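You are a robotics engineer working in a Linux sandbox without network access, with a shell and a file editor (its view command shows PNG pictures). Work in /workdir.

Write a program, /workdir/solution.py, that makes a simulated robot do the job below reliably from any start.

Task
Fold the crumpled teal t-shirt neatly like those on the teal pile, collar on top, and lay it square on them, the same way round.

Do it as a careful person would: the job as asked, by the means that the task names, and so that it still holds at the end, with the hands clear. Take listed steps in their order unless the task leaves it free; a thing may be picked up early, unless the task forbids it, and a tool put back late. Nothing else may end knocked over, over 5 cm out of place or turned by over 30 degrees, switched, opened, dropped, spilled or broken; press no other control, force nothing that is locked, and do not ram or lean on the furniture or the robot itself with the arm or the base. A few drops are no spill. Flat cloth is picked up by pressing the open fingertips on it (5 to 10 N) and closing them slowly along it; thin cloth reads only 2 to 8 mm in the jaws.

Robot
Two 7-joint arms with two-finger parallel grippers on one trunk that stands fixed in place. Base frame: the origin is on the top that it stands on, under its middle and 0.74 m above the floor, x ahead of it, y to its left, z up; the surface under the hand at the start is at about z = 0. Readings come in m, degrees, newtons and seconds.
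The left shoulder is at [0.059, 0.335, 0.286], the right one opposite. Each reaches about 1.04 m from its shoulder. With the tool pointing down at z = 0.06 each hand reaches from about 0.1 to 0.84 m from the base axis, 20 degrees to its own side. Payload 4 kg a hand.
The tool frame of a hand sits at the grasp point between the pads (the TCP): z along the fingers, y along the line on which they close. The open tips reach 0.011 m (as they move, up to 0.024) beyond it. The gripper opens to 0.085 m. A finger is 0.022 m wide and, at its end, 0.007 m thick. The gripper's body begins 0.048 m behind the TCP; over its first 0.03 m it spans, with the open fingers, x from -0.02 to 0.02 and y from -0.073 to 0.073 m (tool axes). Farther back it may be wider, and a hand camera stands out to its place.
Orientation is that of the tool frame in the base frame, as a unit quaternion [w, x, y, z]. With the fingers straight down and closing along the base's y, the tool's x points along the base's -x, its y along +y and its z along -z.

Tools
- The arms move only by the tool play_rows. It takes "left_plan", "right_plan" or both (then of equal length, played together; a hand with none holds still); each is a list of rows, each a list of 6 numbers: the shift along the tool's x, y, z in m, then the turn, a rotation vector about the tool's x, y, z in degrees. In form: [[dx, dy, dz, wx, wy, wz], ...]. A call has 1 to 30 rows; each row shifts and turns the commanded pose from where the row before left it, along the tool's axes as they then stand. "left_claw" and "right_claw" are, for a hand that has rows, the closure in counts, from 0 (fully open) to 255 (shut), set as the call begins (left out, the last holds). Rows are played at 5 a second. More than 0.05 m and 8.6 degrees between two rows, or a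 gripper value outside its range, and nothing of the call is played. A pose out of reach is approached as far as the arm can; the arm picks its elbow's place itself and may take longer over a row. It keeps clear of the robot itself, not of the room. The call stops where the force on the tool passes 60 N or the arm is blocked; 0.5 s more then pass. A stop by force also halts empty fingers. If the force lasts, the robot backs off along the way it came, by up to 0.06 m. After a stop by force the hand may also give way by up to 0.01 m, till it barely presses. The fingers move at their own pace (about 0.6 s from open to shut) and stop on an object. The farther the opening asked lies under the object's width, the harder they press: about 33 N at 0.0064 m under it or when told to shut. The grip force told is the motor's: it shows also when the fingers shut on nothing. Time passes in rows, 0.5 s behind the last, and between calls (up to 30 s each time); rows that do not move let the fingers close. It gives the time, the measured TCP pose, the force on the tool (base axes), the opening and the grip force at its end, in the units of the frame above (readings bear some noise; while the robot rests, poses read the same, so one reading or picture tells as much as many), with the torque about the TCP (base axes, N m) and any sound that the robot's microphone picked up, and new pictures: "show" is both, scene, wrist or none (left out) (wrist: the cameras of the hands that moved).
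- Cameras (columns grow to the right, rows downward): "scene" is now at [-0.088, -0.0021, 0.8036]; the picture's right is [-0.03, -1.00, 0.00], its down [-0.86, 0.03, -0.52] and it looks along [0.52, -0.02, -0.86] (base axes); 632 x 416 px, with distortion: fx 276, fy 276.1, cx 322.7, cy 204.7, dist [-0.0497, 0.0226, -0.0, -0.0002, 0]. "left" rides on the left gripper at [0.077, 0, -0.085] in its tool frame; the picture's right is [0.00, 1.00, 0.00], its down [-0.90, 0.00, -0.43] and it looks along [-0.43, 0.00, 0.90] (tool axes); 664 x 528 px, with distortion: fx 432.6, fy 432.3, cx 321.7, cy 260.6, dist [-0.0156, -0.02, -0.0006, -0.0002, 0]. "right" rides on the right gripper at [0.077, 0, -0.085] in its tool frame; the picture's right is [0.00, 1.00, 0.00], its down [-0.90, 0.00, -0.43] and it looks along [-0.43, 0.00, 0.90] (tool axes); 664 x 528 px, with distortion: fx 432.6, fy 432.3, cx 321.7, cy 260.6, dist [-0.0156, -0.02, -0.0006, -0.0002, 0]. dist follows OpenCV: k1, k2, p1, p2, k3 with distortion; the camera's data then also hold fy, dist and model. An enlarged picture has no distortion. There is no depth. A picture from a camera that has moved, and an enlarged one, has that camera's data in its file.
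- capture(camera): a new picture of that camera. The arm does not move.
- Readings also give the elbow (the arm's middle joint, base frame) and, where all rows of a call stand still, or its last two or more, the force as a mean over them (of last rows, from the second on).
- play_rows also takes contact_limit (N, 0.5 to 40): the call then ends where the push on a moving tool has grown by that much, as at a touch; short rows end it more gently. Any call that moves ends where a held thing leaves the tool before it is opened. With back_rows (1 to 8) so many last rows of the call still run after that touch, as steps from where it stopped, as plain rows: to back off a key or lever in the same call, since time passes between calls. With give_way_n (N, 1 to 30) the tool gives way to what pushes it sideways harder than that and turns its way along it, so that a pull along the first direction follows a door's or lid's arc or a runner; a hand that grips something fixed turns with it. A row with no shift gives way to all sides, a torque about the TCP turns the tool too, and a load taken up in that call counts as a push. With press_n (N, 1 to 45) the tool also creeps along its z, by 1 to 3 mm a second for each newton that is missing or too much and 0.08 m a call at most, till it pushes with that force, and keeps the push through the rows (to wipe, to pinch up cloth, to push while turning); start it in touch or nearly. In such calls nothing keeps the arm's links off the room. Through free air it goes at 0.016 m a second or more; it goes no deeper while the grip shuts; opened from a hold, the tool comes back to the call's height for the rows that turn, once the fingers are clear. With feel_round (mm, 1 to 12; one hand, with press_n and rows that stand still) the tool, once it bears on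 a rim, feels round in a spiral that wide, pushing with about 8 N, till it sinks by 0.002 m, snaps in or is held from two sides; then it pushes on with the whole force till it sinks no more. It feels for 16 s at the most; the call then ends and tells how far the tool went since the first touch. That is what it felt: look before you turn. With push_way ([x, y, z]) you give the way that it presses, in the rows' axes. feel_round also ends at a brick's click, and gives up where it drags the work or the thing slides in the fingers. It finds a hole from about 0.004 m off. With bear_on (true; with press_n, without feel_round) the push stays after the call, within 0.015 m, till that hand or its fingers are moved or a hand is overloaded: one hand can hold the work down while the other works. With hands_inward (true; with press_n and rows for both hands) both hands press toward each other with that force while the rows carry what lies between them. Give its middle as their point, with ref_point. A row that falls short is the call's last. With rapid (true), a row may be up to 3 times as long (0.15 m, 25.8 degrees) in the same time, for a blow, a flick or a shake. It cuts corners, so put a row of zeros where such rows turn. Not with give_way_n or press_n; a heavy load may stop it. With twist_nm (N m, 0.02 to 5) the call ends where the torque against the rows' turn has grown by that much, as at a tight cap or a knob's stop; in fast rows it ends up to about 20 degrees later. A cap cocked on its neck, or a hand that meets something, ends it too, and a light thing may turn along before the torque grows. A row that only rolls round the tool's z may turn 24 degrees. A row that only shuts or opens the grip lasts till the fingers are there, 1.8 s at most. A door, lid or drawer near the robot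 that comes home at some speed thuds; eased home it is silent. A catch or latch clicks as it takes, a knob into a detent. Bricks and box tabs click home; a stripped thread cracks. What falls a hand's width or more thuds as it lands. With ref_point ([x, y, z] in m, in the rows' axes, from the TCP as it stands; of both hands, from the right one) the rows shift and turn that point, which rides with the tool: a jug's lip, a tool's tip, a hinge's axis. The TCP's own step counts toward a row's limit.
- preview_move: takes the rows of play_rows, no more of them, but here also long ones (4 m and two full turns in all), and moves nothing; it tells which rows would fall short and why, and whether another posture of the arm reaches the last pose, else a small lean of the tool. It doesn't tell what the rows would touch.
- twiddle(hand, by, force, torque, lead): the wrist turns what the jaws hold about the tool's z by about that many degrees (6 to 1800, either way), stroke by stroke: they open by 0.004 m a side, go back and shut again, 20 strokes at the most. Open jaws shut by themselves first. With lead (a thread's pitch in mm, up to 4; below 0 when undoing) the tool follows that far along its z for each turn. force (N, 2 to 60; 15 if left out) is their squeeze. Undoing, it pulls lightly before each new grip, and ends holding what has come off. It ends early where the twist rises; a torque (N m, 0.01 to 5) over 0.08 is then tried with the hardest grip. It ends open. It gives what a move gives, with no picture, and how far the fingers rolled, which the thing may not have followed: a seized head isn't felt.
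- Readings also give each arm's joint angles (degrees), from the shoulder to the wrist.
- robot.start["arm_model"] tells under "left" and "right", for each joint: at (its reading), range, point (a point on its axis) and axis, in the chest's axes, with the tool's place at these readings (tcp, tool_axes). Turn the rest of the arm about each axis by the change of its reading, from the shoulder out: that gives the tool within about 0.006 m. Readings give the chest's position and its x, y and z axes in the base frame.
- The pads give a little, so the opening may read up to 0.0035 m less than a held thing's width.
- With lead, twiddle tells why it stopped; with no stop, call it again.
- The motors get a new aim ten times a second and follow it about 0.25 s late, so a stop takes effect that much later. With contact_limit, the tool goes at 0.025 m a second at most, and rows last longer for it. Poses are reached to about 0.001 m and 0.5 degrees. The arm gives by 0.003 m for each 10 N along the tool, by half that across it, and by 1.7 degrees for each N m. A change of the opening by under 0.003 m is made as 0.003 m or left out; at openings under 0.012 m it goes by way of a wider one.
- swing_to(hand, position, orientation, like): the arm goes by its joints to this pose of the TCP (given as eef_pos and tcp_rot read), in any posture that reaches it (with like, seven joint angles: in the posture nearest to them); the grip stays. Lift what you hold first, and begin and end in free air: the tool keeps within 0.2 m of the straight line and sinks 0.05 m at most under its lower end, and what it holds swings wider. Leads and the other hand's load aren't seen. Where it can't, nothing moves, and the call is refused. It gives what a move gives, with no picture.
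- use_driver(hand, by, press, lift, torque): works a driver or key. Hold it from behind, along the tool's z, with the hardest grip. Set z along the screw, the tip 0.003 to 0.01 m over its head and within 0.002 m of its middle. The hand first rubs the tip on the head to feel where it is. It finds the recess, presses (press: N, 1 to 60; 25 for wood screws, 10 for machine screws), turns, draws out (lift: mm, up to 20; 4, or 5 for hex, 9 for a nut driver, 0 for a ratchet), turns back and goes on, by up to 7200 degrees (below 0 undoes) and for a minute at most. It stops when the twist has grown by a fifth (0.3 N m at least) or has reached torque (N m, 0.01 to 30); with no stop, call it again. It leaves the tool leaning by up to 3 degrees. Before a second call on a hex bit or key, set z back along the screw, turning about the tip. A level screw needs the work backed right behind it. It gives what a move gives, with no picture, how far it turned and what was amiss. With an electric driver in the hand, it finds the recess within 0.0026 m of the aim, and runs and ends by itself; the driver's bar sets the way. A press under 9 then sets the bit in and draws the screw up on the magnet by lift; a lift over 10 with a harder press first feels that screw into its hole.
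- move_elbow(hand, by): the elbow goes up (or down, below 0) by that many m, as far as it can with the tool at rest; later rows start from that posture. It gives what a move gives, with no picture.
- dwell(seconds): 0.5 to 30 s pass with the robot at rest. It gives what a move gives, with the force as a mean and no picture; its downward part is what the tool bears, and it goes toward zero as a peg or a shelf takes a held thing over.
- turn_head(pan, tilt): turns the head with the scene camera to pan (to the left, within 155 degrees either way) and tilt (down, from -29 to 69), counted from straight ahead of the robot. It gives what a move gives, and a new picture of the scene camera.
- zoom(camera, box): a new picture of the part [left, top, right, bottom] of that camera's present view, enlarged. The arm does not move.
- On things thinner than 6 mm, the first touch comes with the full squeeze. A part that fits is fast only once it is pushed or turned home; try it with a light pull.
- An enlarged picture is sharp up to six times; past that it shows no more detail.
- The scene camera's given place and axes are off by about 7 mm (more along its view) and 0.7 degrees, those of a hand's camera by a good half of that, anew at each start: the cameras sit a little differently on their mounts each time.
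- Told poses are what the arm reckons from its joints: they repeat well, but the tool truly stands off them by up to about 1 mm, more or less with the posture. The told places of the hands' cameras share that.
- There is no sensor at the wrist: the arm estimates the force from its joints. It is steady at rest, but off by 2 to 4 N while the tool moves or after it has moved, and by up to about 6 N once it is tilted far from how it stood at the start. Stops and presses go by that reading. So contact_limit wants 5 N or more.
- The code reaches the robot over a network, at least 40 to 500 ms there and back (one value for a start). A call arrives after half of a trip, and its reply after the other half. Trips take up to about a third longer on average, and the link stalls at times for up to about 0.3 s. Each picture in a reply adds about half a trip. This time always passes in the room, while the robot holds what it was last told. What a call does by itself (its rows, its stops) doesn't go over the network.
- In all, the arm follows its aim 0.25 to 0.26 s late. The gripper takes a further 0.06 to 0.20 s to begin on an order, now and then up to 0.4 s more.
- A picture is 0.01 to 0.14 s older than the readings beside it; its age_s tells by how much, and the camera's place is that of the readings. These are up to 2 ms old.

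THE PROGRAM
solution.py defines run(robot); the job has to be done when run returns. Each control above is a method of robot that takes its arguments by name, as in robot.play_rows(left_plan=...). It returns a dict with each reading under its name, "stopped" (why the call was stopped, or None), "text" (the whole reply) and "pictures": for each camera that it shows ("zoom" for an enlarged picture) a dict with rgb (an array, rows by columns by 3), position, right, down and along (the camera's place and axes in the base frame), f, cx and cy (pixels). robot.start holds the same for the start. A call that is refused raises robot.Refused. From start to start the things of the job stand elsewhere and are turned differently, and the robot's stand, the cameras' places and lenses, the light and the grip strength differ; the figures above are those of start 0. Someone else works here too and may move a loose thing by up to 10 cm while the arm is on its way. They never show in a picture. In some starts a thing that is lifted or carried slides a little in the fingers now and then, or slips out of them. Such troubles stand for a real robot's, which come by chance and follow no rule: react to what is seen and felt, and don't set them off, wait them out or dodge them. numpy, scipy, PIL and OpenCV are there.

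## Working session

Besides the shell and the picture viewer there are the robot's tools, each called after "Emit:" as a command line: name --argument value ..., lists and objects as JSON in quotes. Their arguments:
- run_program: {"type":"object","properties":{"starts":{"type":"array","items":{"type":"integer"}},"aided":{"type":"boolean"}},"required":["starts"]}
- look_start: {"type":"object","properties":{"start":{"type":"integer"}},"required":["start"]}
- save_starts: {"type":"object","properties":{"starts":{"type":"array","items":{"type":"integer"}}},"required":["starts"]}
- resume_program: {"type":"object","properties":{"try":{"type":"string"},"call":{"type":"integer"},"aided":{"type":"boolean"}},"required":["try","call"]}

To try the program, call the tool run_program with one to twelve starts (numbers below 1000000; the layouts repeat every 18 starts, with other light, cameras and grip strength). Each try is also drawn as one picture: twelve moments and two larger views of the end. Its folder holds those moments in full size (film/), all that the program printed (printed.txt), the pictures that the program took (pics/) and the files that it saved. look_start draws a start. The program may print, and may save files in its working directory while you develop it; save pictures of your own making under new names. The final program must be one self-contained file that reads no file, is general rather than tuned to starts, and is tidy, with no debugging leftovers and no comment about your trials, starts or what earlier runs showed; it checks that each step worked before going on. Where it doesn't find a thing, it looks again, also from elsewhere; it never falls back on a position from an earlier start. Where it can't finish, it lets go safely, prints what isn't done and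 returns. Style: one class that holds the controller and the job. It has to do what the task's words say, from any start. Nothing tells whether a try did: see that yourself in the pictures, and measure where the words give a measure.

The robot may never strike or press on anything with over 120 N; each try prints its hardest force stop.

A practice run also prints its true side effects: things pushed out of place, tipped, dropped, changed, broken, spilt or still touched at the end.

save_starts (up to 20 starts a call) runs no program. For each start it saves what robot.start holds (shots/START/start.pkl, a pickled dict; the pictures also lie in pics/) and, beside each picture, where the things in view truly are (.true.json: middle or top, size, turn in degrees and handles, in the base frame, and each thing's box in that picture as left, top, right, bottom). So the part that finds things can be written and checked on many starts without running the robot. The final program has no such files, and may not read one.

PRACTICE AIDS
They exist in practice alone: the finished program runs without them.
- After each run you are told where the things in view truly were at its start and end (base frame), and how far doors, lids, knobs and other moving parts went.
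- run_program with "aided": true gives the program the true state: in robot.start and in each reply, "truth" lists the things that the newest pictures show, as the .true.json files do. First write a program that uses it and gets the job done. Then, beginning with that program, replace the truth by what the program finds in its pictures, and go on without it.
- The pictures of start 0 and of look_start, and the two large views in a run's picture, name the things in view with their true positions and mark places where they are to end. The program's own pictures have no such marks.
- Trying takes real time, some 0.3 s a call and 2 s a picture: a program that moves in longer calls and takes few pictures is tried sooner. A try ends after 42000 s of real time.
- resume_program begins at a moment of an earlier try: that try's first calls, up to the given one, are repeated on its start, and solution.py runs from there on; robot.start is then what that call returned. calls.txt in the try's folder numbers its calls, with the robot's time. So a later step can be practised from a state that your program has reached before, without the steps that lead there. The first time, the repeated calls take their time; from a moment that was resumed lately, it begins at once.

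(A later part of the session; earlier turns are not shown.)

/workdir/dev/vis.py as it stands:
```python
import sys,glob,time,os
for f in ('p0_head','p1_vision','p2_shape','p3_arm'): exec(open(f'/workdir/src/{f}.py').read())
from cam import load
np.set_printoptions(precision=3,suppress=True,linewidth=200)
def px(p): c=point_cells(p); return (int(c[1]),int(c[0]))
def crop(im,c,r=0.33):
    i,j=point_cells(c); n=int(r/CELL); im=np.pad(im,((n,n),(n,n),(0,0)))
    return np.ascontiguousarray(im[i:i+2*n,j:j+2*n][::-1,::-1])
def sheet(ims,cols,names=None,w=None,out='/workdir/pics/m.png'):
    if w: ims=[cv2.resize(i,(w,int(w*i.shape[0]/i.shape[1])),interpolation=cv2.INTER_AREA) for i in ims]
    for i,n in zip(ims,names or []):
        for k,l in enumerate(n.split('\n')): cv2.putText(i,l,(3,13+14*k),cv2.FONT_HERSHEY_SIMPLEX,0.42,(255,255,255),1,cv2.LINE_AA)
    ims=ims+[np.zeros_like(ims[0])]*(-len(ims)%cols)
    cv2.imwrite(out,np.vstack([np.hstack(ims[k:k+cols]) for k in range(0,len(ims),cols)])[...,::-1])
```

```bash
cd /workdir/src; sed -n 1,420p p4_class.py
```

```text
class ShirtFolder:
    """The controller and the job. A step that goes wrong raises RuntimeError; the job then lets go and looks again."""

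    V = dict(carry=(0.045, 0.008, 20), put=(0.02, 0.024, 0.025, 0.015))

    def __init__(self, robot):
        self.robot = robot
        self.reply = robot.start
        self.mounts = {name: np.zeros(6) for name in ('scene', *HANDS)}
        self.pose = {}
        for hand in HANDS:
            forearm = bearing(np.subtract(self.reply[f'{hand}_eef_pos'], self.reply[f'{hand}_elbow']))
            self.pose[hand] = read_pose(self.reply, hand, forearm - SIDE[hand] * self.joints(hand)[6])
        self.holding = set()
        # How far it is from each place to where a wall may stand and to the pile, and how high the pile is
        self.space = SimpleNamespace(walls=np.ones(SHAPE), pile=np.ones(SHAPE), top=0.0)
        self.scene = self.seen = self.table = self.room = self.pile = self.hub = self.expected = self.places = None
        self.place = self.collar_angle = None       # known from the time that the shirt has been laid out flat
        self.on_pile = False
        self.draws = self.lays = self.tucks = self.setbacks = 0

    # ------------------------------------------------------------ moving

    @property
    def width(self):
        """The width to fold the shirt to; it spreads a little as it is laid on the pile."""
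        return self.pile.width - 0.013

    @property
    def length(self):
        """The length to fold the shirt to; it too grows a little."""
        return self.pile.length - 0.01

    def joints(self, hand):
        return np.array(self.reply[f'{hand}_joint angles'])

    def move(self, ways, step=0.048, opening=None, **options):
        """Plays the rows that lead each hand through its poses; with a contact_limit a touch ends them."""
        if opening is not None:
            options.update({f'{hand}_claw': round(255 * (1 - opening / FULL_OPENING)) for hand in ways})
        ahead = in_rows(self.pose, ways, step)
        shortfalls = 0
        while shortfalls < 4 and (count := min(30, len(next(iter(ahead.values()))))):
            rows = {f'{hand}_plan': rows_between([self.pose[hand], *poses[:count]]) for hand, poses in ahead.items()}
            self.reply = self.robot.play_rows(**rows, **options)
            if not self.reply['stopped'] and 'out of reach' not in self.reply['text']:
                self.pose.update({hand: poses[count - 1] for hand, poses in ahead.items()})
                ahead = {hand: poses[count:] for hand, poses in ahead.items()}
                continue
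            self.read_poses(ways)
            if self.reply['stopped']:
                if 'contact_limit' in options:
                    return
                raise RuntimeError(self.reply['stopped'])
            shortfalls += 1
            scale = [1, 1, 1, 0.002, 0.002, 0.002]
            off = sum(distance(poses[:count] * scale, self.pose[hand] * scale) for hand, poses in ahead.items())
            rest = {hand: poses[off.argmin() + 1 + shortfalls:] for hand, poses in ahead.items()}
            ahead = in_rows(self.pose, rest, step)
        if max(distance(self.pose[hand][:3], way[-1][:3]) for hand, way in ways.items()) > 0.025:
            raise RuntimeError('a hand fell short of its pose')

    def read_poses(self, hands):
        self.pose.update({hand: read_pose(self.reply, hand, self.pose[hand][3]) for hand in hands})

    def set_jaws(self, hands, opening):
        self.move({hand: [self.pose[hand]] for hand in hands}, opening=opening)

    def is_clear(self, legs, least):
        """Whether the arms keep this margin, or the one that they have now, in going these ways one after the other."""
        poses = {hand: self.pose[hand][None] for hand in HANDS}
        for ways in legs:
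            rows = in_rows({hand: poses[hand][-1] for hand in ways}, ways, 0.04)
            count = len(next(iter(rows.values())))
            poses = {hand: np.vstack([poses[hand], rows.get(hand, poses[hand][[-1] * count])]) for hand in HANDS}
        models = self.robot.start['arm_model']
        balls, margins = zip(*(followed(hand, poses[hand], self.space, models[hand], self.joints(hand)) for hand in HANDS))
        margins = np.column_stack([*margins, gap(*balls) - 0.004])
        return (margins > np.minimum(least, margins[0] - 0.002)).all()

    def candidates(self, choices, give, leasts=LEAST_MARGINS, tries=None, **options):
        """Pairs of a plan for these choices and a margin to try it with, in order; a tight margin adds to the cost."""
        for comfort in COMFORTS:
            found = plans(choices, give, self.pose, self.space, comfort, **options)[:tries]
            yield from sorted(itertools.product(found, leasts), key=lambda pair: pair[0].cost - 3000 * pair[1])

    def first_clear(self, choices, give, trouble, **options):
        """The easiest plan for these choices that the arms can follow from where they are."""
        for plan, least in self.candidates(choices, give, **options):
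            if self.is_clear([plan.tracks], least):
                return plan
        raise RuntimeError(trouble)

    def route(self, goals, least, then=()):
        """Legs that take empty hands to their goals, together or in turn; None if they, or the ways then, are not clear."""
        orders = [[list(goals)]]
        if len(goals) > 1:
            orders += [[[hand] for hand in order] for order in itertools.permutations(goals)]
        for order in orders:
            at, legs = dict(self.pose), []
            for hands in order:
                arches = {hand: orbit(hand, at[hand], goals[hand], 6) for hand in hands}
                for arch in arches.values():
                    arch[:, 2] = np.maximum(arch[:, 2], 0.12)
                arches = plans([(arches, 0)], [CARRYING] * 6, at, self.space, least=-np.inf)[0].tracks
                legs.append({hand: [*arches[hand], goals[hand]] for hand in hands})
                at.update({hand: goals[hand] for hand in hands})
            if self.is_clear(legs, least):
                return legs if not then or self.is_clear([*legs, *then], least) else None
        return None

    def go(self, goals, opening=None):
        """Takes empty hands to their goals; False if there is no clear way."""
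        legs = next(filter(None, (self.route(goals, least) for least in LEAST_MARGINS)), [])
        for leg in legs:
            self.move(leg, opening=opening)
        return bool(legs)

    def approach(self, choices, give, leasts=LEAST_MARGINS, tries=8):
        """The easiest plan for these choices that has a clear way, with the legs that lead above its start; or None."""
        choices = [({hand: np.vstack([track[0] + [0, 0, 0.07, 0, 0, 0], track]) for hand, track in tracks.items()}, extra)
                   for tracks, extra in choices]
        for plan, least in self.candidates(choices, [give[0], *give], leasts, tries, regrip=True):
            legs = self.route({hand: track[0] for hand, track in plan.tracks.items()}, least, then=[plan.tracks])
            if legs:
                tracks = {hand: track[1:] for hand, track in plan.tracks.items()}
                return SimpleNamespace(legs=legs, tracks=tracks, choice=plan.choice, cost=plan.cost)
        return None

    def park(self):
        """Takes the empty hands out of the scene camera's view of the work, with their elbows up."""
        goals = {hand: PARK[hand] + [0, 0, 0, np.clip(self.pose[hand][3], -100, 100), 0, 0]
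                 for hand in HANDS if hand not in self.holding}
        away = {hand: goal for hand, goal in goals.items() if distance(self.pose[hand][:3], goal[:3]) > 0.01}
        if away and self.go(away):
            self.read_poses(away)
        for hand, goal in goals.items():
            if distance(self.pose[hand][:3], goal[:3]) > 0.01 or abs(self.joints(hand)[2]) > 15:
                axes = tool_axes(goal)
                self.reply = self.robot.swing_to(hand=hand, position=(goal[:3] - TIP * axes[:, 2]).tolist(),
                                                 orientation=np.roll(Rotation.from_matrix(axes).as_quat(), 1).tolist(),
                                                 like=[-4, 0, 0, 98, 0, 82, float(-SIDE[hand] * goal[3])])
                self.pose[hand] = read_pose(self.reply, hand, goal[3])

    def let_go(self):
        """Lowers what the hands hold onto the table, opens them and parks them."""
        hands = list(self.holding)
        if hands:
            if max(self.pose[hand][2] for hand in hands) > 0.09:
                with contextlib.suppress(RuntimeError):
                    self.lower(hands)
            self.set_jaws(hands, 0.05)
            self.holding.clear()
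        low = {hand: [pose + [0, 0, 0.12 - pose[2], 0, 0, 0]] for hand, pose in self.pose.items() if pose[2] < 0.1}
        if low:
            self.move(low)
        self.park()

    def lower(self, hands):
        """Brings these hands down over the middle of the free table, or as near to it as they get."""
        over = self.hub - np.mean([self.pose[hand][:2] for hand in hands], 0)
        choices = [({hand: np.array([[*(self.pose[hand][:2] + share * over), z, self.pose[hand][3], 0, 0]
                                     for z in (max(self.pose[hand][2], 0.2), 0.07)]) for hand in hands}, 30 * (1 - share))
                   for share in (1, 0.6, 0.3, 0)]
        self.move(self.first_clear(choices, [DANGLING] * 2, 'the hands cannot come down', least=-0.02).tracks)

    # ------------------------------------------------------------ holding cloth

    def pinch(self, plan, opening, shape, layers=2, base=0.0):
        """Pinches the cloth at the start of a plan's tracks."""
        if not plan:
            raise RuntimeError('the hands cannot reach the cloth there')
        for leg in plan.legs:
            self.move(leg, opening=opening)
        if shape and self.setbacks < 3 and self.has_moved(shape):
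            raise RuntimeError('the shirt has been moved')
        ways = {}
        for hand, track in plan.tracks.items():
            low = base - 0.0043 + 0.7 * LAYER * layers + corner_drop(track[0])
            ways[hand] = [np.r_[track[0, :2], low + above, track[0, 3:]] for above in (0.025, 0.006, 0)]
        self.move(ways)
        self.holding |= set(ways)
        self.set_jaws(ways, 0)
        self.check_hold()

    def check_hold(self):
        if any(self.reply[f'{hand}_opening'] < 0.0009 for hand in self.holding):
            raise RuntimeError('a hand has no cloth')

    def carry(self, tracks, step=0.045):
        self.move(tracks, step)
        self.check_hold()

    def set_down(self, tracks, opening, step=0.045):
        """Carries the cloth along withdrawn tracks, lets go of it and parks."""
        tracks = {hand: track + np.outer(corner_drop(track), [0, 0, 1, 0, 0, 0]) for hand, track in tracks.items()}
        self.carry({hand: track[:-2] for hand, track in tracks.items()}, step)
        self.set_jaws(tracks, opening)
        self.holding.clear()
        self.move({hand: track[-2:] for hand, track in tracks.items()}, 0.02)
        self.park()

    # ------------------------------------------------------------ looking

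    def capture(self, camera):
        return remounted(self.robot.capture(camera=camera)['pictures'][camera], self.mounts[camera])

    def aim_head(self, pan):
        self.reply = self.robot.turn_head(pan=pan, tilt=62)
        self.scene = self.reply['pictures']['scene']

    def zoom(self, points):
        """An enlarged scene picture that shows these points."""
        pixels = project(self.scene, points)
        size = np.array(self.scene['rgb'].shape[1::-1]) - 1
        box = np.r_[np.clip(pixels.min(0), 0, size - 40), np.clip(pixels.max(0), 40, size)]
        picture = self.robot.zoom(camera='scene', box=[int(value) for value in box])['pictures']['zoom']
        return remounted(picture, self.mounts['scene'])

    def zoom_round(self, centre, radius):
        return self.zoom(at_height(ring(centre, radius), 0.0))

    def look_down(self, point, angle=None):
        """A picture from a hand's camera straight above this point; with an angle, its long side runs that way."""
        choices = []
        for hand, turn in itertools.product(HANDS, range(-150, 180, 30)):
            azimuth = bearing(point - SHOULDER[hand][:2]) + turn
            pose = np.r_[point, 0.47, azimuth, 17 * heading(azimuth)]
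            pose[:3] -= tool_axes(pose) @ [0.077, 0, -0.085 - TIP]
            if angle is None or abs(heading(azimuth) @ heading(angle)) < 0.4:
                choices.append(({hand: pose[None]}, 0))
        for plan in plans(choices, [(RIGID, 4, 4)], self.pose, self.space):
            (hand, track), = plan.tracks.items()
            if self.go({hand: track[0]}, FULL_OPENING):
                return self.capture(hand)
        raise RuntimeError('no camera gets above that place')

    def other_views(self):
        """Pictures of the table from further places, for a thing that has not been found."""
        for pan in (45, -45):
            self.aim_head(pan)
            picture = self.capture('scene')
            self.aim_head(0)
            yield picture
        for point in ([0.3, 0.55], [0.3, -0.55], [0.3, 0.15], [0.3, -0.15]):
            if sample(self.table, point) > 0:
                picture = self.look_down(np.array(point))
                self.park()
                yield picture

    def shapes_in(self, picture, z, least=0.008, beside_pile=False):
        """The teal things that a picture shows on the table, taken to lie at height z; the largest first."""
        image = top_view(picture, z)
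        unseen = morph(image.max(-1) == 0, cv2.MORPH_DILATE, 0.005)
        if beside_pile:
            rays = np.vstack([at_height(self.pile.corners, top) for top in (0, self.pile.top)]) - picture['position']
            hidden = picture['position'] + rays * (z - picture['position'][2]) / rays[:, 2:]
            image[morph(filled(hidden[:, :2]), cv2.MORPH_DILATE, 0.012)] = 0
        masks = [mask for mask in cloth_patches(image, least) if np.median(self.table[mask]) > 0]
        shapes = [shape_of(mask, image) for mask in masks]
        for shape in shapes:
            shape.z, shape.whole = z, not (shape.mask & unseen).any()
        return shapes

    def find_shirt(self):
        """The shirt's shape on the table; the smaller it is, the higher its edges are taken to lie."""
        def pictures():
            yield self.zoom_round(self.expected, 0.33)
            yield self.zoom_round(self.hub, 0.7)
            yield from self.other_views()

        for picture in pictures():
            for shirt in self.shapes_in(picture, 0.004, beside_pile=True)[:1]:
                if not shirt.whole or picture['f'] < 450:
                    picture = self.zoom_round(shirt.centre, 0.38)
                height = np.clip(0.0005 / shirt.area, 0.004, 0.012)
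                shirt = (self.shapes_in(picture, height, beside_pile=True) or [shirt])[0]
                self.expected = shirt.centre
                return shirt
        raise RuntimeError('the shirt is nowhere in sight')

    def seen_from_above(self, frame):
        """The frame of a folded shirt, measured from straight above, where its thickness does not distort it."""
        picture = self.look_down(frame.shape.centre, frame.angle)
        self.park()
        for shape in self.shapes_in(picture, frame.shape.z, beside_pile=True)[:1]:
            if shape.whole and 0.82 < shape.area / frame.shape.area < 1.1:
                return SimpleNamespace(**{**vars(squared_up(shape, frame.angle)), 'shape': frame.shape})
        return frame

    def has_moved(self, shape):
        """Whether cloth now shows where the picture of this shape had none."""
        now = self.shapes_in(self.zoom_round(shape.centre, 0.33), shape.z, 0.002, beside_pile=True)
        before = np.any([shape.mask, shape.image.max(-1) == 0, *cloth_patches(shape.image, 0.0005)], 0)
        before = morph(before, cv2.MORPH_DILATE, 0.006)
        return sum((other.mask & ~before).sum() for other in now) * CELL ** 2 > 0.0007

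    def pile_has_moved(self):
        """Whether the pile's print lies elsewhere, or bare table shows where the pile stood."""
        picture, stood = self.zoom_round(self.pile.centre, 0.3), filled(self.pile.corners)
        marks = cell_points(np.argwhere(print_mask(top_view(picture, self.pile.top)) & stood))
        if len(marks) * CELL ** 2 > 0.7 * self.pile.printed and distance(marks.mean(0), self.pile.mark) > 0.016:
            return True
        return wood_mask(top_view(picture, self.pile.top / 2))[stood].mean() > 0.1

    # ------------------------------------------------------------ getting to know the table

    def calibrate(self):
        """Finds how the cameras sit on their mounts, from views of the table's grain; returns those views."""
        views = []
        first = {hand: np.sign(self.pose[hand][3]) for hand in HANDS}
        for x, y, turn, lean in ((0.41, 0.24, 65, 0), (0.42, 0.22, 0, 15), (0.38, 0.25, -65, 0)):
            goals = {hand: np.array([x, y * SIDE[hand], 0.33, turn * first[hand], lean, 0]) for hand in HANDS}
            if not self.go(goals, FULL_OPENING):
                self.park()
                self.go(goals, FULL_OPENING)
            views += [(hand, self.capture(hand)) for hand in HANDS]
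        self.park()
        views += [('scene', self.zoom_round([0.3, y], 0.3)) for y in (0.18, -0.18)]
        errors, agreeing = mount_errors(views[::-1])
        if agreeing < 20:
            print('The cameras could hardly be checked against each other.')
        self.mounts = errors
        return [remounted(picture, errors[name]) for name, picture in views]

    def survey(self):
        """Checks the cameras and finds the table, the free space round it and the pile."""
        self.mounts = {name: np.zeros(6) for name in self.mounts}
        self.aim_head(0)
        views = self.calibrate()
        overview = self.capture('scene')
        image = top_view(overview)
        cloth = morph(np.any([np.zeros(SHAPE, bool), *cloth_patches(image, 0.002)], 0), cv2.MORPH_DILATE, 0.012)
        self.seen = largest_part(wood_mask(image) | cloth)
        self.table = depth_in(filled(cell_points(np.argwhere(self.seen)[::20])))
        unwalled = cell_points(np.argwhere(largest_part(self.seen | floor_mask(image, self.seen)))[::20])
        own = [ring(place[hand][:2], 0.17) for place in (SHOULDER, PARK) for hand in HANDS]
        self.space.walls = depth_in(filled(np.vstack([unwalled, *own])))
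        self.find_pile([overview, *views])

    def find_pile(self, pictures):
        """Looks for the pile in these and further pictures, and plans the work beside it."""
        tried = []
        for picture in itertools.chain(pictures, self.other_views()):
            for shape in sorted(self.shapes_in(picture, 0.03, 0.002), key=lambda shape: -shape.printed):
                if shape.printed > 0.0002 and all(distance(shape.centre, point) > 0.15 for point in tried):
                    tried.append(shape.centre)
                    if self.measure_pile(shape.centre):
                        self.park()
                        self.plan_places()
                        return
        raise RuntimeError('the pile is nowhere in sight')

    def measure_pile(self, guess):
        """Measures the pile near this point from above; False if what lies there is none."""
        top, rays = self.pile.top if self.pile else 0.04, []
        aside = 0.0 if self.pile else 0.07 * unit(self.pose['left'][:2] + self.pose['right'][:2] - 2 * guess)
        for _ in range(4):
            point = guess if rays else guess + aside
            picture = self.look_down(point)
            shapes = [shape for shape in self.shapes_in(picture, top - 0.008) if distance(shape.centre, guess) < 0.17]
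            shape = max(shapes, key=lambda shape: shape.printed, default=None)
            if shape is None or shape.printed < 0.0003:
                return False
            rays.append((picture['position'], at_height(shape.marks.mean(0), shape.z)))
            guess = box_round(shape.edge)[0]
            if distance(point, guess) < 0.03 and shape.whole:
                break
        if not self.pile and distance(rays[0][0], rays[-1][0]) > 0.04:
            top = np.clip(crossing([rays[0], rays[-1]])[2], 0.015, 0.12)
            shape = min(self.shapes_in(picture, top - 0.008), key=lambda shape: distance(shape.centre, guess))
        centre, length, width, angle = box_round(shape.edge)
        if shape.area < 0.86 * length * width or not 0.15 < length < 0.3:
            return False
        mark = shape.marks.mean(0)
        angle += 180 * ((mark - centre) @ heading(angle) > 0)
        corners = spot(np.array([[1, 1], [1, -1], [-1, -1], [-1, 1]]) * [length / 2, width / 2], centre, angle)
        self.pile = SimpleNamespace(centre=centre, length=length, width=width, angle=angle, top=top, mark=mark,
                                    origin=centre - length / 2 * heading(angle), corners=corners, printed=shape.printed)
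        self.space.pile, self.space.top = -depth_in(filled(corners)), top + 0.004
        return True

    def plan_places(self):
        """Works out where on the free table each way of laying the shirt leaves the next steps within reach."""
        free = self.seen & ~morph(filled(self.pile.corners), cv2.MORPH_DILATE, 0.01)
        for x, y, radius in ((0.06, 0.33, 0.06), (0.06, -0.33, 0.06), (0.0, 0.0, 0.05), (0.04, 0.0, 0.04)):
            free &= ~filled(ring([x, y], radius))
        self.room = depth_in(free)

        def pair(*points):
            return np.array([[[*point, 0, 0, 0, 0]] for point in points], float)

        def mirrored(*points):
            return np.vstack([points, np.multiply(points, [1, -1])])

        def laying(depth, *offsets):
            return np.array([lay_track(depth, offset) for offset in offsets])

        hanging = np.array([[[0, y, z, 0, 0, 0] for z in (0.1, 0.4)] for y in (0.2, -0.2)])
        self.hub = self.ranked_places(mirrored([-0.13, 0.1], [0.13, 0.1], [0, 0.22]), [hanging], [0])[0].origin
        self.expected = self.hub
        line = self.ranked_places(mirrored([0, 0.03], [0.25, 0.1], [0.44, 0.13], [0.48, 0.04]),
                                  [laying(LINE_DEPTH, 0), pair((0, 0), (0.43, 0.08)), pair((0, 0), (0.43, -0.08))])
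        spread = self.ranked_places(mirrored([-0.06, 0], [-0.02, 0.24], [0.14, 0.18], [0.3, 0.16], [0.3, 0]),
                                    [laying(SPREAD_DEPTH, 0.21, -0.21), pair((0.28, 0.15), (0.28, -0.15)),
                                     pair((-0.03, 0.23), (-0.03, -0.23))])
        sides = {side: [(-0.02, 0.162), (0.315, 0.24)] for side in (1, -1)}
        moves = [laying(HEM_DEPTH, 0.145, -0.145), self.hem_tracks([-0.03, -0.03], 0.2)]
        moves += [self.side_tracks(points, side, self.width / 2) for side, points in sides.items()]
        moves += [tracks[:, :1] for tracks in moves[1:]]
        footprint = mirrored([-0.015, 0.16], [-0.015, 0.05], [0.12, 0.16], [0.23, 0.2], [0.3, 0.235], [0.38, 0.14],
                             [0.41, 0.05])
        flat = self.ranked_places(footprint, moves)[:16]
        for place in flat:
            place.cost += self.folding_cost(place.origin, place.angle, (-0.03, 0.425), sides, LEAST_MARGINS[:1])
        self.places = {'line': line, 'spread': spread, 'flat': flat}

    def folding_cost(self, origin, angle, ends, sides, leasts=LEAST_MARGINS):
        """How hard it is to fold and pile a flat shirt that lies here, with these ends and these grips on its sides."""
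```

```bash
cd /workdir/src; sed -n 421,840p p4_class.py
```

```text
        hem, top = ends
        line = top - self.pile.length
        folds = [self.hem_tracks([hem, hem], line)]
        folds += [self.side_tracks(points, side, self.width / 2) for side, points in sides.items()]
        tasks = [(fold_choices(tracks, origin, angle), FOLDING) for tracks in folds]
        tasks.append((self.pile_choices(spot([line, 0], origin, angle), angle, self.pile.length), PILING))
        cost = 0.0
        for choices, give in tasks:
            plan = self.approach(choices, give, leasts)
            if not plan:
                return UNREACHABLE
            cost += plan.cost
        return min(cost, UNREACHABLE - 1)

    def ranked_places(self, footprint, moves, angles=range(-180, 180, 15)):
        """The best origin at each angle for a footprint that must lie free and moves that must be easy, best first."""
        grid = np.stack(np.meshgrid(np.arange(0, 0.66, 0.0125), np.arange(-0.66, 0.66, 0.0125)), -1).reshape(-1, 2)
        places, footprint = [], np.vstack([footprint, (footprint + footprint.mean(0)) / 2, footprint.mean(0)])
        for angle in angles:
            crowding = (np.maximum(1 - sample(self.room, spot(footprint, grid[:, None], angle)) / 0.03, 0) ** 2).sum(1)
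            keep = np.argsort(crowding)[:800]
            cost = crowding[keep] + (distance(spot(footprint.mean(0), grid[keep], angle), [0.33, 0]) / 0.3) ** 2
            for tracks in moves:
                poses = placed(tracks, 0, angle)[:, None] + np.c_[grid[keep], np.zeros((len(keep), 4))][:, None]
                cost = cost + np.min([sum(awkwardness(hand, track, self.space).mean(-1) for hand, track in way.items())
                                      for way in either_way(poses)], 0)
            places.append(SimpleNamespace(origin=grid[keep[cost.argmin()]], angle=angle, cost=cost.min()))
        return sorted(places, key=lambda place: place.cost)

    # ------------------------------------------------------------ spreading the shirt

    def spread(self, shirt):
        """Takes the shirt by the best hold that it offers: its hem, a cuff, or else any tip."""
        hems, slanted = ([hem for hem in found if clear_of_print(shirt, hem)]
                         for found in (hems_of(shirt.edge), slanted_hems_of(shirt.edge)))
        cuffs = cuffs_of(shirt.edge)
        promising = self.lays < 6 and self.setbacks < 2 and shirt.area > 0.055
        self.lays += 1
        if promising and hems and shirt.area > 0.07:
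            self.spread_by_hem(shirt, hems[0])
        elif promising and cuffs:
            self.spread_by_cuff(shirt, *cuffs[0])
        elif promising and slanted and self.lays < 3:
            self.spread_by_hem(shirt, slanted[0])
        else:
            self.lays = 0
            self.draw_out(shirt)

    def over_table(self, shirt, point):
        """The point, or the nearest one of the shirt that has the table under it."""
        if sample(self.table, point) > 0.006:
            return point
        firm = cell_points(np.argwhere(morph(shirt.mask, cv2.MORPH_ERODE, 0.008) & (self.table > 0.008)))
        return firm[distance(firm, point).argmin()]

    def draw_out(self, shirt):
        """Takes the cloth by a tip, draws it out in a line and spreads it between that tip and the far one."""
        tips = tips_of(shirt)[:3]
        choices, places = [], []
        for (rank, tip), (hand, other) in itertools.product(enumerate(tips), (HANDS, HANDS[::-1])):
            start = np.r_[self.over_table(shirt, tip.point + 0.018 * tip.inward), 0, bearing(tip.inward), 0, 0]
            lays = [placed(lay_track(LINE_DEPTH, 0), place.origin, place.angle) for place in self.places['line']]
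            costs = [place.cost + awkwardness(hand, lay, self.space).mean()
                     + awkwardness(other, lay[1] * [1, 1, 0, 1, 1, 1], self.space)
                     + 8 * max(0, SIDE[hand] * heading(place.angle)[1] + 0.5)
                     for place, lay in zip(self.places['line'], lays)]
            for k in np.argsort(costs)[:2]:
                lays[k][:, 3], lays[k][-1, 2] = start[3], 0.025
                rise = [start + share * (lays[k][0] - start) + [0, 0, 0.06, 0, 0, 0] for share in (0.2, 0.6)]
                choices.append(({hand: np.vstack([start, rise, lays[k]])}, costs[k] + 30 * ((rank - max(self.draws - 1, 0)) % len(tips))))
                places.append(self.places['line'][k])
        self.draws += 1
        plan = self.approach(choices, [GRABBING] + [DANGLING] * 8)
        self.pinch(plan, 0.045, shirt)
        (hand, track), = plan.tracks.items()
        self.carry({hand: track[1:]})
        self.expected = spot([0.22, 0], places[plan.choice].origin, places[plan.choice].angle)
        self.take_far_tip(hand, HANDS[hand == 'left'])
        lifts = self.lifts(self.pose, SPREAD_DEPTH)
        self.carry(self.first_clear(lifts, [CARRYING] * 5, 'the hands cannot lift the cloth', least=-0.012).tracks)
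        self.stretch()
        self.lay('spread')

    def take_far_tip(self, hand, other):
        """Gives the other hand a thin tip at the far end of the cloth that trails from the one."""
        refused = []
        for last in (False, False, True):
            line = self.find_shirt()
            farthest = distance(line.edge, self.pose[hand][:2]).max()
            tips, choices = [], []
            for tip in corners(line.edge, 0.02, 35):
                short = farthest - distance(tip.point, self.pose[hand][:2])
                if short < 0.08:
                    tried = sum(distance(tip.point, point) < 0.04 for point in refused)
                    grip = np.r_[self.over_table(line, tip.point + 0.013 * tip.inward), 0, bearing(tip.inward) + 90, 0, 0]
                    choices.append(({other: grip[None]}, short / 0.02 - tip.turn / 8 + 20 * tried))
                    tips.append(tip.point)
            if not tips:
                raise RuntimeError('the cloth shows no far tip')
            plan = self.approach(choices, [GRABBING])
            self.pinch(plan, 0.034, line)
            if last or self.reply[f'{other}_opening'] < 0.0055:
                return
            refused.append(tips[plan.choice])
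            self.set_jaws([other], 0.034)
            self.holding.discard(other)
            self.move({other: [self.pose[other] + [0, 0, 0.1, 0, 0, 0]]})
            self.park()

    def spread_by_cuff(self, shirt, cuff, sleeve):
        """Spreads the shirt between an open cuff and the end that lies farthest from it, which lays the hem bare."""
        far = shirt.edge[distance(shirt.edge, cuff).argmax()]
        near = shirt.edge[distance(shirt.edge, far) < 0.035]
        inward = unit(near.mean(0) - far + 0.01 * unit(shirt.centre - far))
        grips = [(cuff + 0.014 * sleeve, bearing(sleeve)), (far + 0.018 * inward, bearing(inward))]
        plan = self.approach(self.lift_choices(shirt, grips, SPREAD_DEPTH), [GRABBING] + [CARRYING] * 5, tries=12)
        self.pinch(plan, 0.038, shirt)
        self.carry({hand: track[1:] for hand, track in plan.tracks.items()})
        self.stretch()
        self.lay('spread')

    def spread_by_hem(self, shirt, hem):
        """Holds the shirt up by these corners of its hem and lays it out flat on its front."""
        opening, inset = HEM_PINCH
        across = unit(hem[1] - hem[0])
        grips = [(corner + inset * left_of(across) + 0.014 * sign * across, bearing(across) + 90)
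                 for corner, sign in zip(hem, (1, -1))]
        lifts, whole, give = self.lift_choices(shirt, grips, HEM_DEPTH), [], [PINCHING] + [CARRYING] * 5
        for lift, cost in lifts[:2]:
            side = np.sign((lift['right'][0, :2] - lift['left'][0, :2]) @ across)
            hanging = {hand: track[-1] for hand, track in lift.items()}
            for way in self.lay_ways(hanging, 'flat', -side if shirt.printed > 0.0002 else side)[:10]:
                whole.append(({hand: np.vstack([lift[hand], way.tracks[hand]]) for hand in HANDS}, cost + way.cost))
        plan = self.approach(whole, give + LAYING, tries=24) or self.approach(lifts, give, tries=12)
        self.pinch(plan, opening, shirt)
        self.carry({hand: track[1:len(give)] for hand, track in plan.tracks.items()})
        self.place = self.lay('flat')
        self.collar_angle, self.tucks = self.place.angle, 0

    def lifts(self, start, depth):
        """Choices of tracks from these poses to where the hands hold cloth up, side by side over the free table."""
        line, high = start['left'][:2] - start['right'][:2], depth + 0.05
        span, heights = min(np.linalg.norm(line), 0.4), [0.1, 0.2, high / 2 + 0.13, high, high]
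        return [(swing_tracks(start, side_by_side(self.hub + [ahead, 0], span), heights),
                 40 * ahead + (wrapped(bearing(line) - 90) / 90) ** 2) for ahead in (0, 0.04, 0.08)]

    def lift_choices(self, shirt, grips, depth):
        """The lifts from two (point, closing angle) grips, by either hand, with the grips as their first poses."""
        starts = either_way([np.r_[self.over_table(shirt, point), 0, closing + 90, 0, 0] for point, closing in grips])
        return [({hand: np.vstack([start[hand], tracks[hand]]) for hand in HANDS}, cost)
                for lifts in zip(*(self.lifts(start, depth) for start in starts))
                for start, (tracks, cost) in zip(starts, lifts)]

    def stretch(self):
        """Moves the hands apart till the cloth between them is taut."""
        slack = 0.5 - distance(self.pose['left'][:2], self.pose['right'][:2])
        apart = {hand: [self.pose[hand] + [0, SIDE[hand] * slack / 2, 0, 0, 0, 0]] for hand in HANDS}
        self.move(apart, 0.01, contact_limit=5)
        self.check_hold()

    def front_faces_robot(self):
        """Whether the scene camera sees the print on the cloth that hangs between the hands."""
        middle = (self.pose['left'][:3] + self.pose['right'][:3]) / 2
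        chest = [middle + [0, y, z] for y, z in itertools.product((-0.14, 0.14), (0.04 - middle[2], -0.03))]
        picture = self.zoom(chest)
        image, decoy = picture['rgb'].copy(), project(picture, at_height(ring(self.pile.mark, 0.05), self.pile.top))
        cv2.fillConvexPoly(image, cv2.convexHull(decoy.astype(np.int32)), (0, 0, 0))
        return shows_print(image)

    def lay_ways(self, hanging, kind, front_down):
        """Ways to lay cloth from these poses at a place of this kind, the likeliest first.

        front_down is the side of a place (1 left, -1 right) that the left hand is on when the front comes to lie below.
        """
        depth, lean, slack = (HEM_DEPTH, 25, -0.005) if kind == 'flat' else (SPREAD_DEPTH, 0, 0.012)
        span, ways = distance(hanging['left'][:2], hanging['right'][:2]) - slack, []
        for place, side in itertools.product(self.places[kind], (1, -1)):
            lays = {hand: placed(withdrawn(lay_track(depth, side * SIDE[hand] * span / 2, lean)), place.origin, place.angle)
                    for hand in HANDS}
            heights = np.linspace(hanging['left'][2], depth + 0.04, 4)
            swing = swing_tracks(hanging, {hand: lays[hand][0] for hand in HANDS}, heights)
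            for hand in HANDS:
                lays[hand][:, 3] = swing[hand][-1, 3]
            ways.append(SimpleNamespace(tracks={hand: np.vstack([swing[hand][1:-1], lays[hand]]) for hand in HANDS},
                                        cost=place.cost + (100 if kind == 'flat' else 12) * (side != front_down),
                                        place=place, turn=wrapped(place.angle - 90 + 90 * side),
                                        middle=spot([depth / 2, 0], place.origin, place.angle)))
        return sorted(ways, key=lambda way: way.cost + (way.turn / 65) ** 4)

    def lay(self, kind):
        """Lays the hanging cloth, front down if it can be done, at a place of this kind, and returns the place."""
        ways = self.lay_ways(self.pose, kind, 1 if self.front_faces_robot() else -1)[:32]
        plan = self.first_clear([(way.tracks, way.cost) for way in ways], LAYING, 'there is no place to lay the cloth')
        self.expected = ways[plan.choice].middle
        self.set_down(plan.tracks, 0.035)
        return ways[plan.choice].place

    # ------------------------------------------------------------ folding

    def is_smooth(self, frame):
        """Whether a spread shirt shows its full length and width, its collar and both its shoulders."""
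        neck, misfit = neck_in(frame)
        drop = frame.length - profile(frame, (1, 0), neck + np.array([-1, 1]) * self.width / 2).min()
        if self.lays > 3:
            return frame.length > 0.385 and frame.width > 0.285 and misfit < 0.007 and drop < 0.05 and abs(neck) < 0.035
        return frame.length > 0.41 and frame.width > 0.303 and misfit < 0.0055 and drop < 0.04 and abs(neck) < 0.015

    def fold_on(self, frame):
        """Takes the next step in folding the shirt; False if it lies as no step of the folding should leave it."""
        pile, long = self.pile, frame.length > 0.375
        reach = {side: np.median(flank(frame, side)[1]) for side in (1, -1)}
        if frame.shape.printed > 0.0002:
            return False
        if long and frame.width > 0.28:
            return self.begin_folding(frame)
        if long and frame.width > pile.width + 0.035:
            self.fold_side(frame, -1, self.width - reach[1])
            return True
        if not abs(reach[1] + reach[-1] - self.width - (0.003 if long else 0.009)) < SIZE_TOLERANCE:
            return False
        side = max((1, -1), key=lambda side: flank(frame, side)[1].max() - reach[side])
        if flank(frame, side)[1].max() - reach[side] > STICKING_OUT and self.tucks < 3:
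            self.tuck_in(frame, side, reach[side])
        elif long:
            self.fold_hem(frame)
        elif abs(frame.length - self.length) < SIZE_TOLERANCE:
            self.put_on_pile(frame)
        else:
            return False
        return True

    def begin_folding(self, frame):
        """Folds the first side of a flat shirt; False if it has to be laid anew."""
        if not self.is_smooth(frame):
            return False
        sides = {side: side_grips(frame, side) for side in (1, -1)}
        if self.folding_cost(frame.origin, frame.angle, (0, frame.length), sides) == UNREACHABLE:
            self.place.cost += 20
            return False
        self.fold_side(frame, 1, neck_in(frame)[0] + self.width / 2)
        return True

    def fold(self, frame, tracks, opening, layers):
        plan = self.approach(fold_choices(tracks, frame.origin, frame.angle), FOLDING)
        self.pinch(plan, opening, frame.shape, layers)
        self.set_down({hand: track[1:] for hand, track in plan.tracks.items()}, 0.022, 0.03)

    def side_tracks(self, points, side, line):
        """Tracks, in the shirt's frame, that fold these (along, out) points of a side in over the line that far out."""
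        (hem, sleeve), (opening, inset) = points, SIDE_PINCH

        def track(along, out, inset, lean):
            end = 2 * line - out + inset + 0.85 * opening - 0.003
            return fold_track((along, side * (out - inset)), (along, side * end), 90, lean, 0.7, 0.008)

        return np.array([wiped(track(*hem, inset, 0)), withdrawn(track(*sleeve, 0.013, 30))])

    def fold_side(self, frame, side, line):
        """Folds a side in by its hem and its sleeve."""
        self.fold(frame, self.side_tracks(side_grips(frame, side), side, line), SIDE_PINCH[0], 2)

    def tuck_in(self, frame, side, line):
        """Turns in the tip that sticks out farthest beyond a folded side."""
        self.tucks += 1
        along, out = flank(frame, side)
        at, tip = along[out > out.max() - 0.003].mean(), out.max()
        start, end = max(tip - 0.008, line + 0.012), 2 * line - tip - 0.025
        self.fold(frame, [withdrawn(fold_track((at, side * start), (at, side * end), 0, 20, 1.0, 0.017))], 0.04, 2)

    def hem_tracks(self, ends, line):
        """Tracks, in the shirt's frame, that fold the hem, which ends here on the left and right, up over a line."""
        opening, inset = STRIP_PINCH
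        return np.array([wiped(fold_track((end + inset, across), (2 * line - end - inset - 0.85 * opening + 0.006, across),
                                          0, 0, 0.75, 0.018))
                         for end, across in zip(ends, np.array([1, -1]) * (self.width / 2 - 0.022))])

    def fold_hem(self, frame):
        """Folds the hem up to the shoulders."""
        offsets = np.array([[1], [-1]]) * (self.width / 2 - 0.022) + [-0.006, 0, 0.006]
        ends = -np.median(profile(frame, (-1, 0), offsets), 1)
        self.fold(frame, self.hem_tracks(ends, frame.length - self.length - 0.01), STRIP_PINCH[0], 4)

    # ------------------------------------------------------------ piling

    def pile_choices(self, origin, angle, length):
        """Choices of tracks that hang the folded shirt from the ends of its fold and draw it over the pile, collar up."""
        _, inset, lean = self.V['carry']
        low, _, onward, rise = self.V['put']
        pile, depth = self.pile, length - inset - 0.015
        high, end = depth + pile.top + 0.06, (pile.length + length) / 2 - depth - 0.004
        up = [(inset, 0), (0.045, 0.06), (0.12, 0.16), (0.16, high)]
        choices = []
        for side, bulge, beyond in itertools.product((1, -1), (0, 0.12), (0.035, 0.012)):
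            if side * heading(pile.angle)[0] > 0.5:
                continue
            start = end + depth + beyond
            down = [(start, high, 0), (start, depth + pile.top, 0.2), (start - 0.06, depth + pile.top - 0.025, 0.3),
                    (end + depth / 2 - 0.02, depth / 2 + pile.top + 0.015, 0.7), (end + 0.02, pile.top + 0.045, 1),
                    (end, pile.top + low, 1), (end - onward, pile.top + low + rise, 1),
                    (end - onward - 0.005, pile.top + 0.11, 0.4)]
            lift, put = {}, {}
            for hand in HANDS:
                out = side * SIDE[hand] * (self.width / 2 - 0.018)
                track = [[along, -out, z, 0, share * lean, 0] for along, z, share in down]
                put[hand] = reaching_across(hand, placed(track, pile.origin, pile.angle))
                inward = np.clip(0.5 * put[hand][-3, 4:] @ left_of(heading(pile.angle)), -20, 20)
                lift[hand] = placed([[along, out, z, 90, 0, -inward] for along, z in up], origin, angle)
            ends = [{hand: part[hand][k] for hand in HANDS} for part, k in ((lift, -1), (put, 0))]
            tracks = swing_tracks(*ends, [high] * 5)
            for hand, swing in tracks.items():
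                swing[:, 0] += bulge * np.array([0, 0.7, 1, 0.9, 0])
                put[hand][:, 3] = swing[-1, 3]
                tracks[hand] = np.vstack([lift[hand], reaching_across(hand, swing[1:-1]), put[hand]])
            choices.append((tracks, 5 * bulge + 150 * (0.035 - beyond)))
        return choices

    def put_on_pile(self, packet):
        if not self.measure_pile(self.pile.centre):
            self.park()
            self.find_pile([self.capture('scene')])
        self.park()
        plan = self.approach(self.pile_choices(packet.origin, packet.angle, packet.length), PILING)
        self.pinch(plan, self.V['carry'][0], packet.shape, 8)
        self.collar_angle, self.on_pile = None, True
        self.carry({hand: track[1:4] for hand, track in plan.tracks.items()}, 0.035)
        self.carry({hand: track[4:8] for hand, track in plan.tracks.items()})
        self.set_down({hand: track[8:] for hand, track in plan.tracks.items()}, self.V['put'][1], 0.025)

    def lies_square(self, top):
        """Whether the shape of what lies on the pile keeps to the pile's edges and shows the print in its place."""
        pile = self.pile
        edge, size = spot(top.edge - pile.origin, 0, -pile.angle), np.array([pile.length, pile.width])
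        frame = SimpleNamespace(edge=edge, length=edge[:, 0].max())
        beyond = (abs(edge - [pile.length / 2, 0]) - size / 2).max()
        sticking_out = max(flank(frame, side)[1].max() - np.median(flank(frame, side)[1]) for side in (1, -1))
        if beyond > 0.022 or (np.ptp(edge, axis=0) - size).max() > 0.028 or sticking_out > 0.015:
            return False
        along, across = spot(top.marks.mean(0) - pile.mark, 0, -pile.angle) if top.printed > 0.0005 else (1, 1)
        return -0.015 < along < 0.04 and abs(across) < 0.028

    def check_pile(self):
        """The closing words if the job ends here; a shirt that lies askew is taken off again while there is time."""
        pile = self.pile
        picture = self.look_down(pile.centre)
        self.park()
        shapes = [shape for shape in self.shapes_in(picture, pile.top + 0.014) if distance(shape.centre, pile.centre) < 0.2]
        beside = self.shapes_in(self.zoom_round(self.hub, 0.7), 0.004, 0.015, beside_pile=True)
        if beside or not shapes:
            self.on_pile = False
            return None
        top = min(shapes, key=lambda shape: distance(shape.centre, pile.centre))
        if self.lies_square(top):
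            return 'The shirt lies folded on the pile.'
        if self.reply['t'] > LAST_RESTART:
            return 'Not done: the shirt is on the pile, but does not lie square on it.'
        self.take_off_pile(top)
        return None

    def take_off_pile(self, top):
        choices = [({hand: np.array([[*top.centre, z, self.pile.angle + turn, 0, 0] for z in (self.pile.top, 0.2, 0.4)])}, 0)
                   for hand, turn in itertools.product(HANDS, (0, 90))]
        plan = self.approach(choices, [GRABBING] + [DANGLING] * 2)
        self.pinch(plan, 0.05, None, 8, self.pile.top + 0.004)
        self.carry({hand: track[1:] for hand, track in plan.tracks.items()})
        self.on_pile = False
        self.let_go()

    # ------------------------------------------------------------ the job

    def advance(self):
        """Looks how things lie and takes the step that is due; returns the closing words once the job has ended."""
        if self.places is None:
            self.survey()
        if self.on_pile:
            return self.check_pile()
        if self.pile_has_moved():
            self.find_pile([self.capture('scene')])
        shirt = self.find_shirt()
        if self.collar_angle is not None and self.setbacks >= 3:
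            self.place.cost += 20
        elif self.collar_angle is not None:
            frame = squared_up(shirt, self.collar_angle)
            if abs(frame.width - self.width) < 0.035:
                frame = self.seen_from_above(frame)
            self.collar_angle = frame.angle
            if self.fold_on(frame):
                return None
        self.collar_angle = None
        if self.reply['t'] > TIME_LIMIT:
            return 'Not done: the shirt is not folded and not on the pile.'
        self.spread(shirt)
        return None

    def work(self):
        troubles = (RuntimeError, ValueError, IndexError, self.robot.Refused)
        for _ in range(STEP_LIMIT):
            try:
                if words := self.advance():
                    print(words)
                    return
                self.setbacks = 0
            except troubles as trouble:
                print(f'Starting this step again: {trouble}')
                self.setbacks += 1
                with contextlib.suppress(*troubles):
                    self.let_go()
            if self.setbacks > 8:
                break
        print('Not done: the shirt was not seen to lie folded on the pile.')


def run(robot):
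    ShirtFolder(robot).work()
```

```bash
cd /workdir/dev; cat chk.py t_a.py mall.sh lg.sh; ls ../runs | tail -15; ls ../runs/*010*/ | head -30
```

```text
import sys,re,glob,pickle
from vis import *
run=sys.argv[1]; ims=[]; names=[]
for st in sys.argv[2:]:
    d=f'/workdir/runs/{run}_start{st}'; M=pickle.load(open(d+'/mounts.pkl','rb')); n={'left':0,'right':0}; step=''; pile=None
    F={h:sorted(glob.glob(d+f'/pics/*_{h}.png'),key=lambda f:int(f.split('/')[-1].split('_')[0])) for h in n}
    for h in n: F[h]=[f for f in F[h] if not f.split('/')[-1].startswith('000')]
    for ln in open(d+'/log.txt'):
        if ln.startswith('== '): step=ln[3:].strip()
        if ln.startswith('   pile'): pile=eval(ln[8:ln.index('}')+1])
        m=re.match(r"\d+ capture {'camera': '(left|right)'",ln)
        if m:
            n[m[1]]+=1
            if step in('check_pile','put_on_pile'):
                p=remounted(load(F[m[1]][n[m[1]]-1]),M[m[1]]); z=pile['top']+(0.012 if step=='check_pile' else -0.008); im=top_view(p,z)
                P=min(cloth_patches(im),key=lambda q:distance(cell_points(np.argwhere(q).mean(0)),pile['centre'])); S=shape_of(P,im)
                e=spot(S.edge-pile['centre'],0,-pile['angle'])
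                print(st,step,'ext',e.min(0).round(3),e.max(0).round(3),'beyond',(abs(e)-[pile['length']/2,pile['width']/2]).max().round(3),'printed',round(S.printed,5),'mark',(S.marks.mean(0)-pile['mark']).round(3))
                ims.append(cv2.resize(crop(im,np.array(pile['centre']),.17),(380,380),interpolation=cv2.INTER_CUBIC)); names.append(f'{st} {step}')
sheet(ims,4,names)
from vis import *
import glob
ims=[];names=[]
for st in (432,435,439,442,451,456,458,462,482,484):
    d=f'/workdir/runs/010_start{st}'
    f=sorted(glob.glob(d+'/pics/*_zoom.png'),key=lambda f:int(f.split('/')[-1].split('_')[0]))[-1]
    p=load(f); pile=[eval(l[8:l.index('}')+1]) for l in open(d+'/log.txt') if l.startswith('   pile {')][-1]
    c=project(p,np.r_[pile['centre'],0.04]).astype(int); r=int(p['f']*0.2)
    im=np.pad(p['rgb'],((r,r),(r,r),(0,0)))[c[1]:c[1]+2*r,c[0]:c[0]+2*r]; ims.append(cv2.resize(im,(340,340),interpolation=cv2.INTER_CUBIC)); names.append(str(st))
sheet(ims,5,names)
#!/bin/bash
k=$1; shift; L=${@:-0 1 2 3 4 5 6 7 8 9 10 11 12 13 14 15 16 17}
echo $L | tr ' ' '\n' | OMP_NUM_THREADS=1 OPENBLAS_NUM_THREADS=1 xargs -P2 -I{} sh -c "timeout 400 python3 mock2.py $k {} > /tmp/o{}.txt 2>&1"
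for l in $L; do grep -v 'The shirt lies' /tmp/o$l.txt | sed -e "s/('line'.*('flat'/ flat/" -e "s/('half'.*('put'/ put/" | tail -6 | cut -c1-260; echo "   notclear $(grep -c 'not clear' /tmp/m_start$((l+18*k))/log.txt)"; done
#!/bin/bash
# lg.sh run start [from-pattern] : compact log
d=/workdir/runs/$1_start$2/log.txt; [ $1 = m ] && d=/tmp/m_start$2/log.txt
awk -v p="${3:-.}" '$0~p{on=1} on' $d | grep -v '^[0-9]* \(t=\|zoom\|capture\|swing_to\|turn_head\)' | grep -v '^   \(line\|spread\|flat\):' | sed -e "s/{'own_corners.*lies_open'/open/" | uniq | cut -c1-${4:-200}
009_start417
009_start419
009_start420
010_start432
010_start435
010_start439
010_start442
010_start451
010_start456
010_start458
010_start462
010_start470
010_start473
010_start482
010_start484
../runs/010_start432/:
calls.txt
film
film.png
log.txt
mounts.pkl
pics
printed.txt
solution.py

../runs/010_start435/:
calls.txt
film
film.png
log.txt
mounts.pkl
pics
printed.txt
solution.py

../runs/010_start439/:
calls.txt
film
film.png
log.txt
mounts.pkl
pics
printed.txt
solution.py
```

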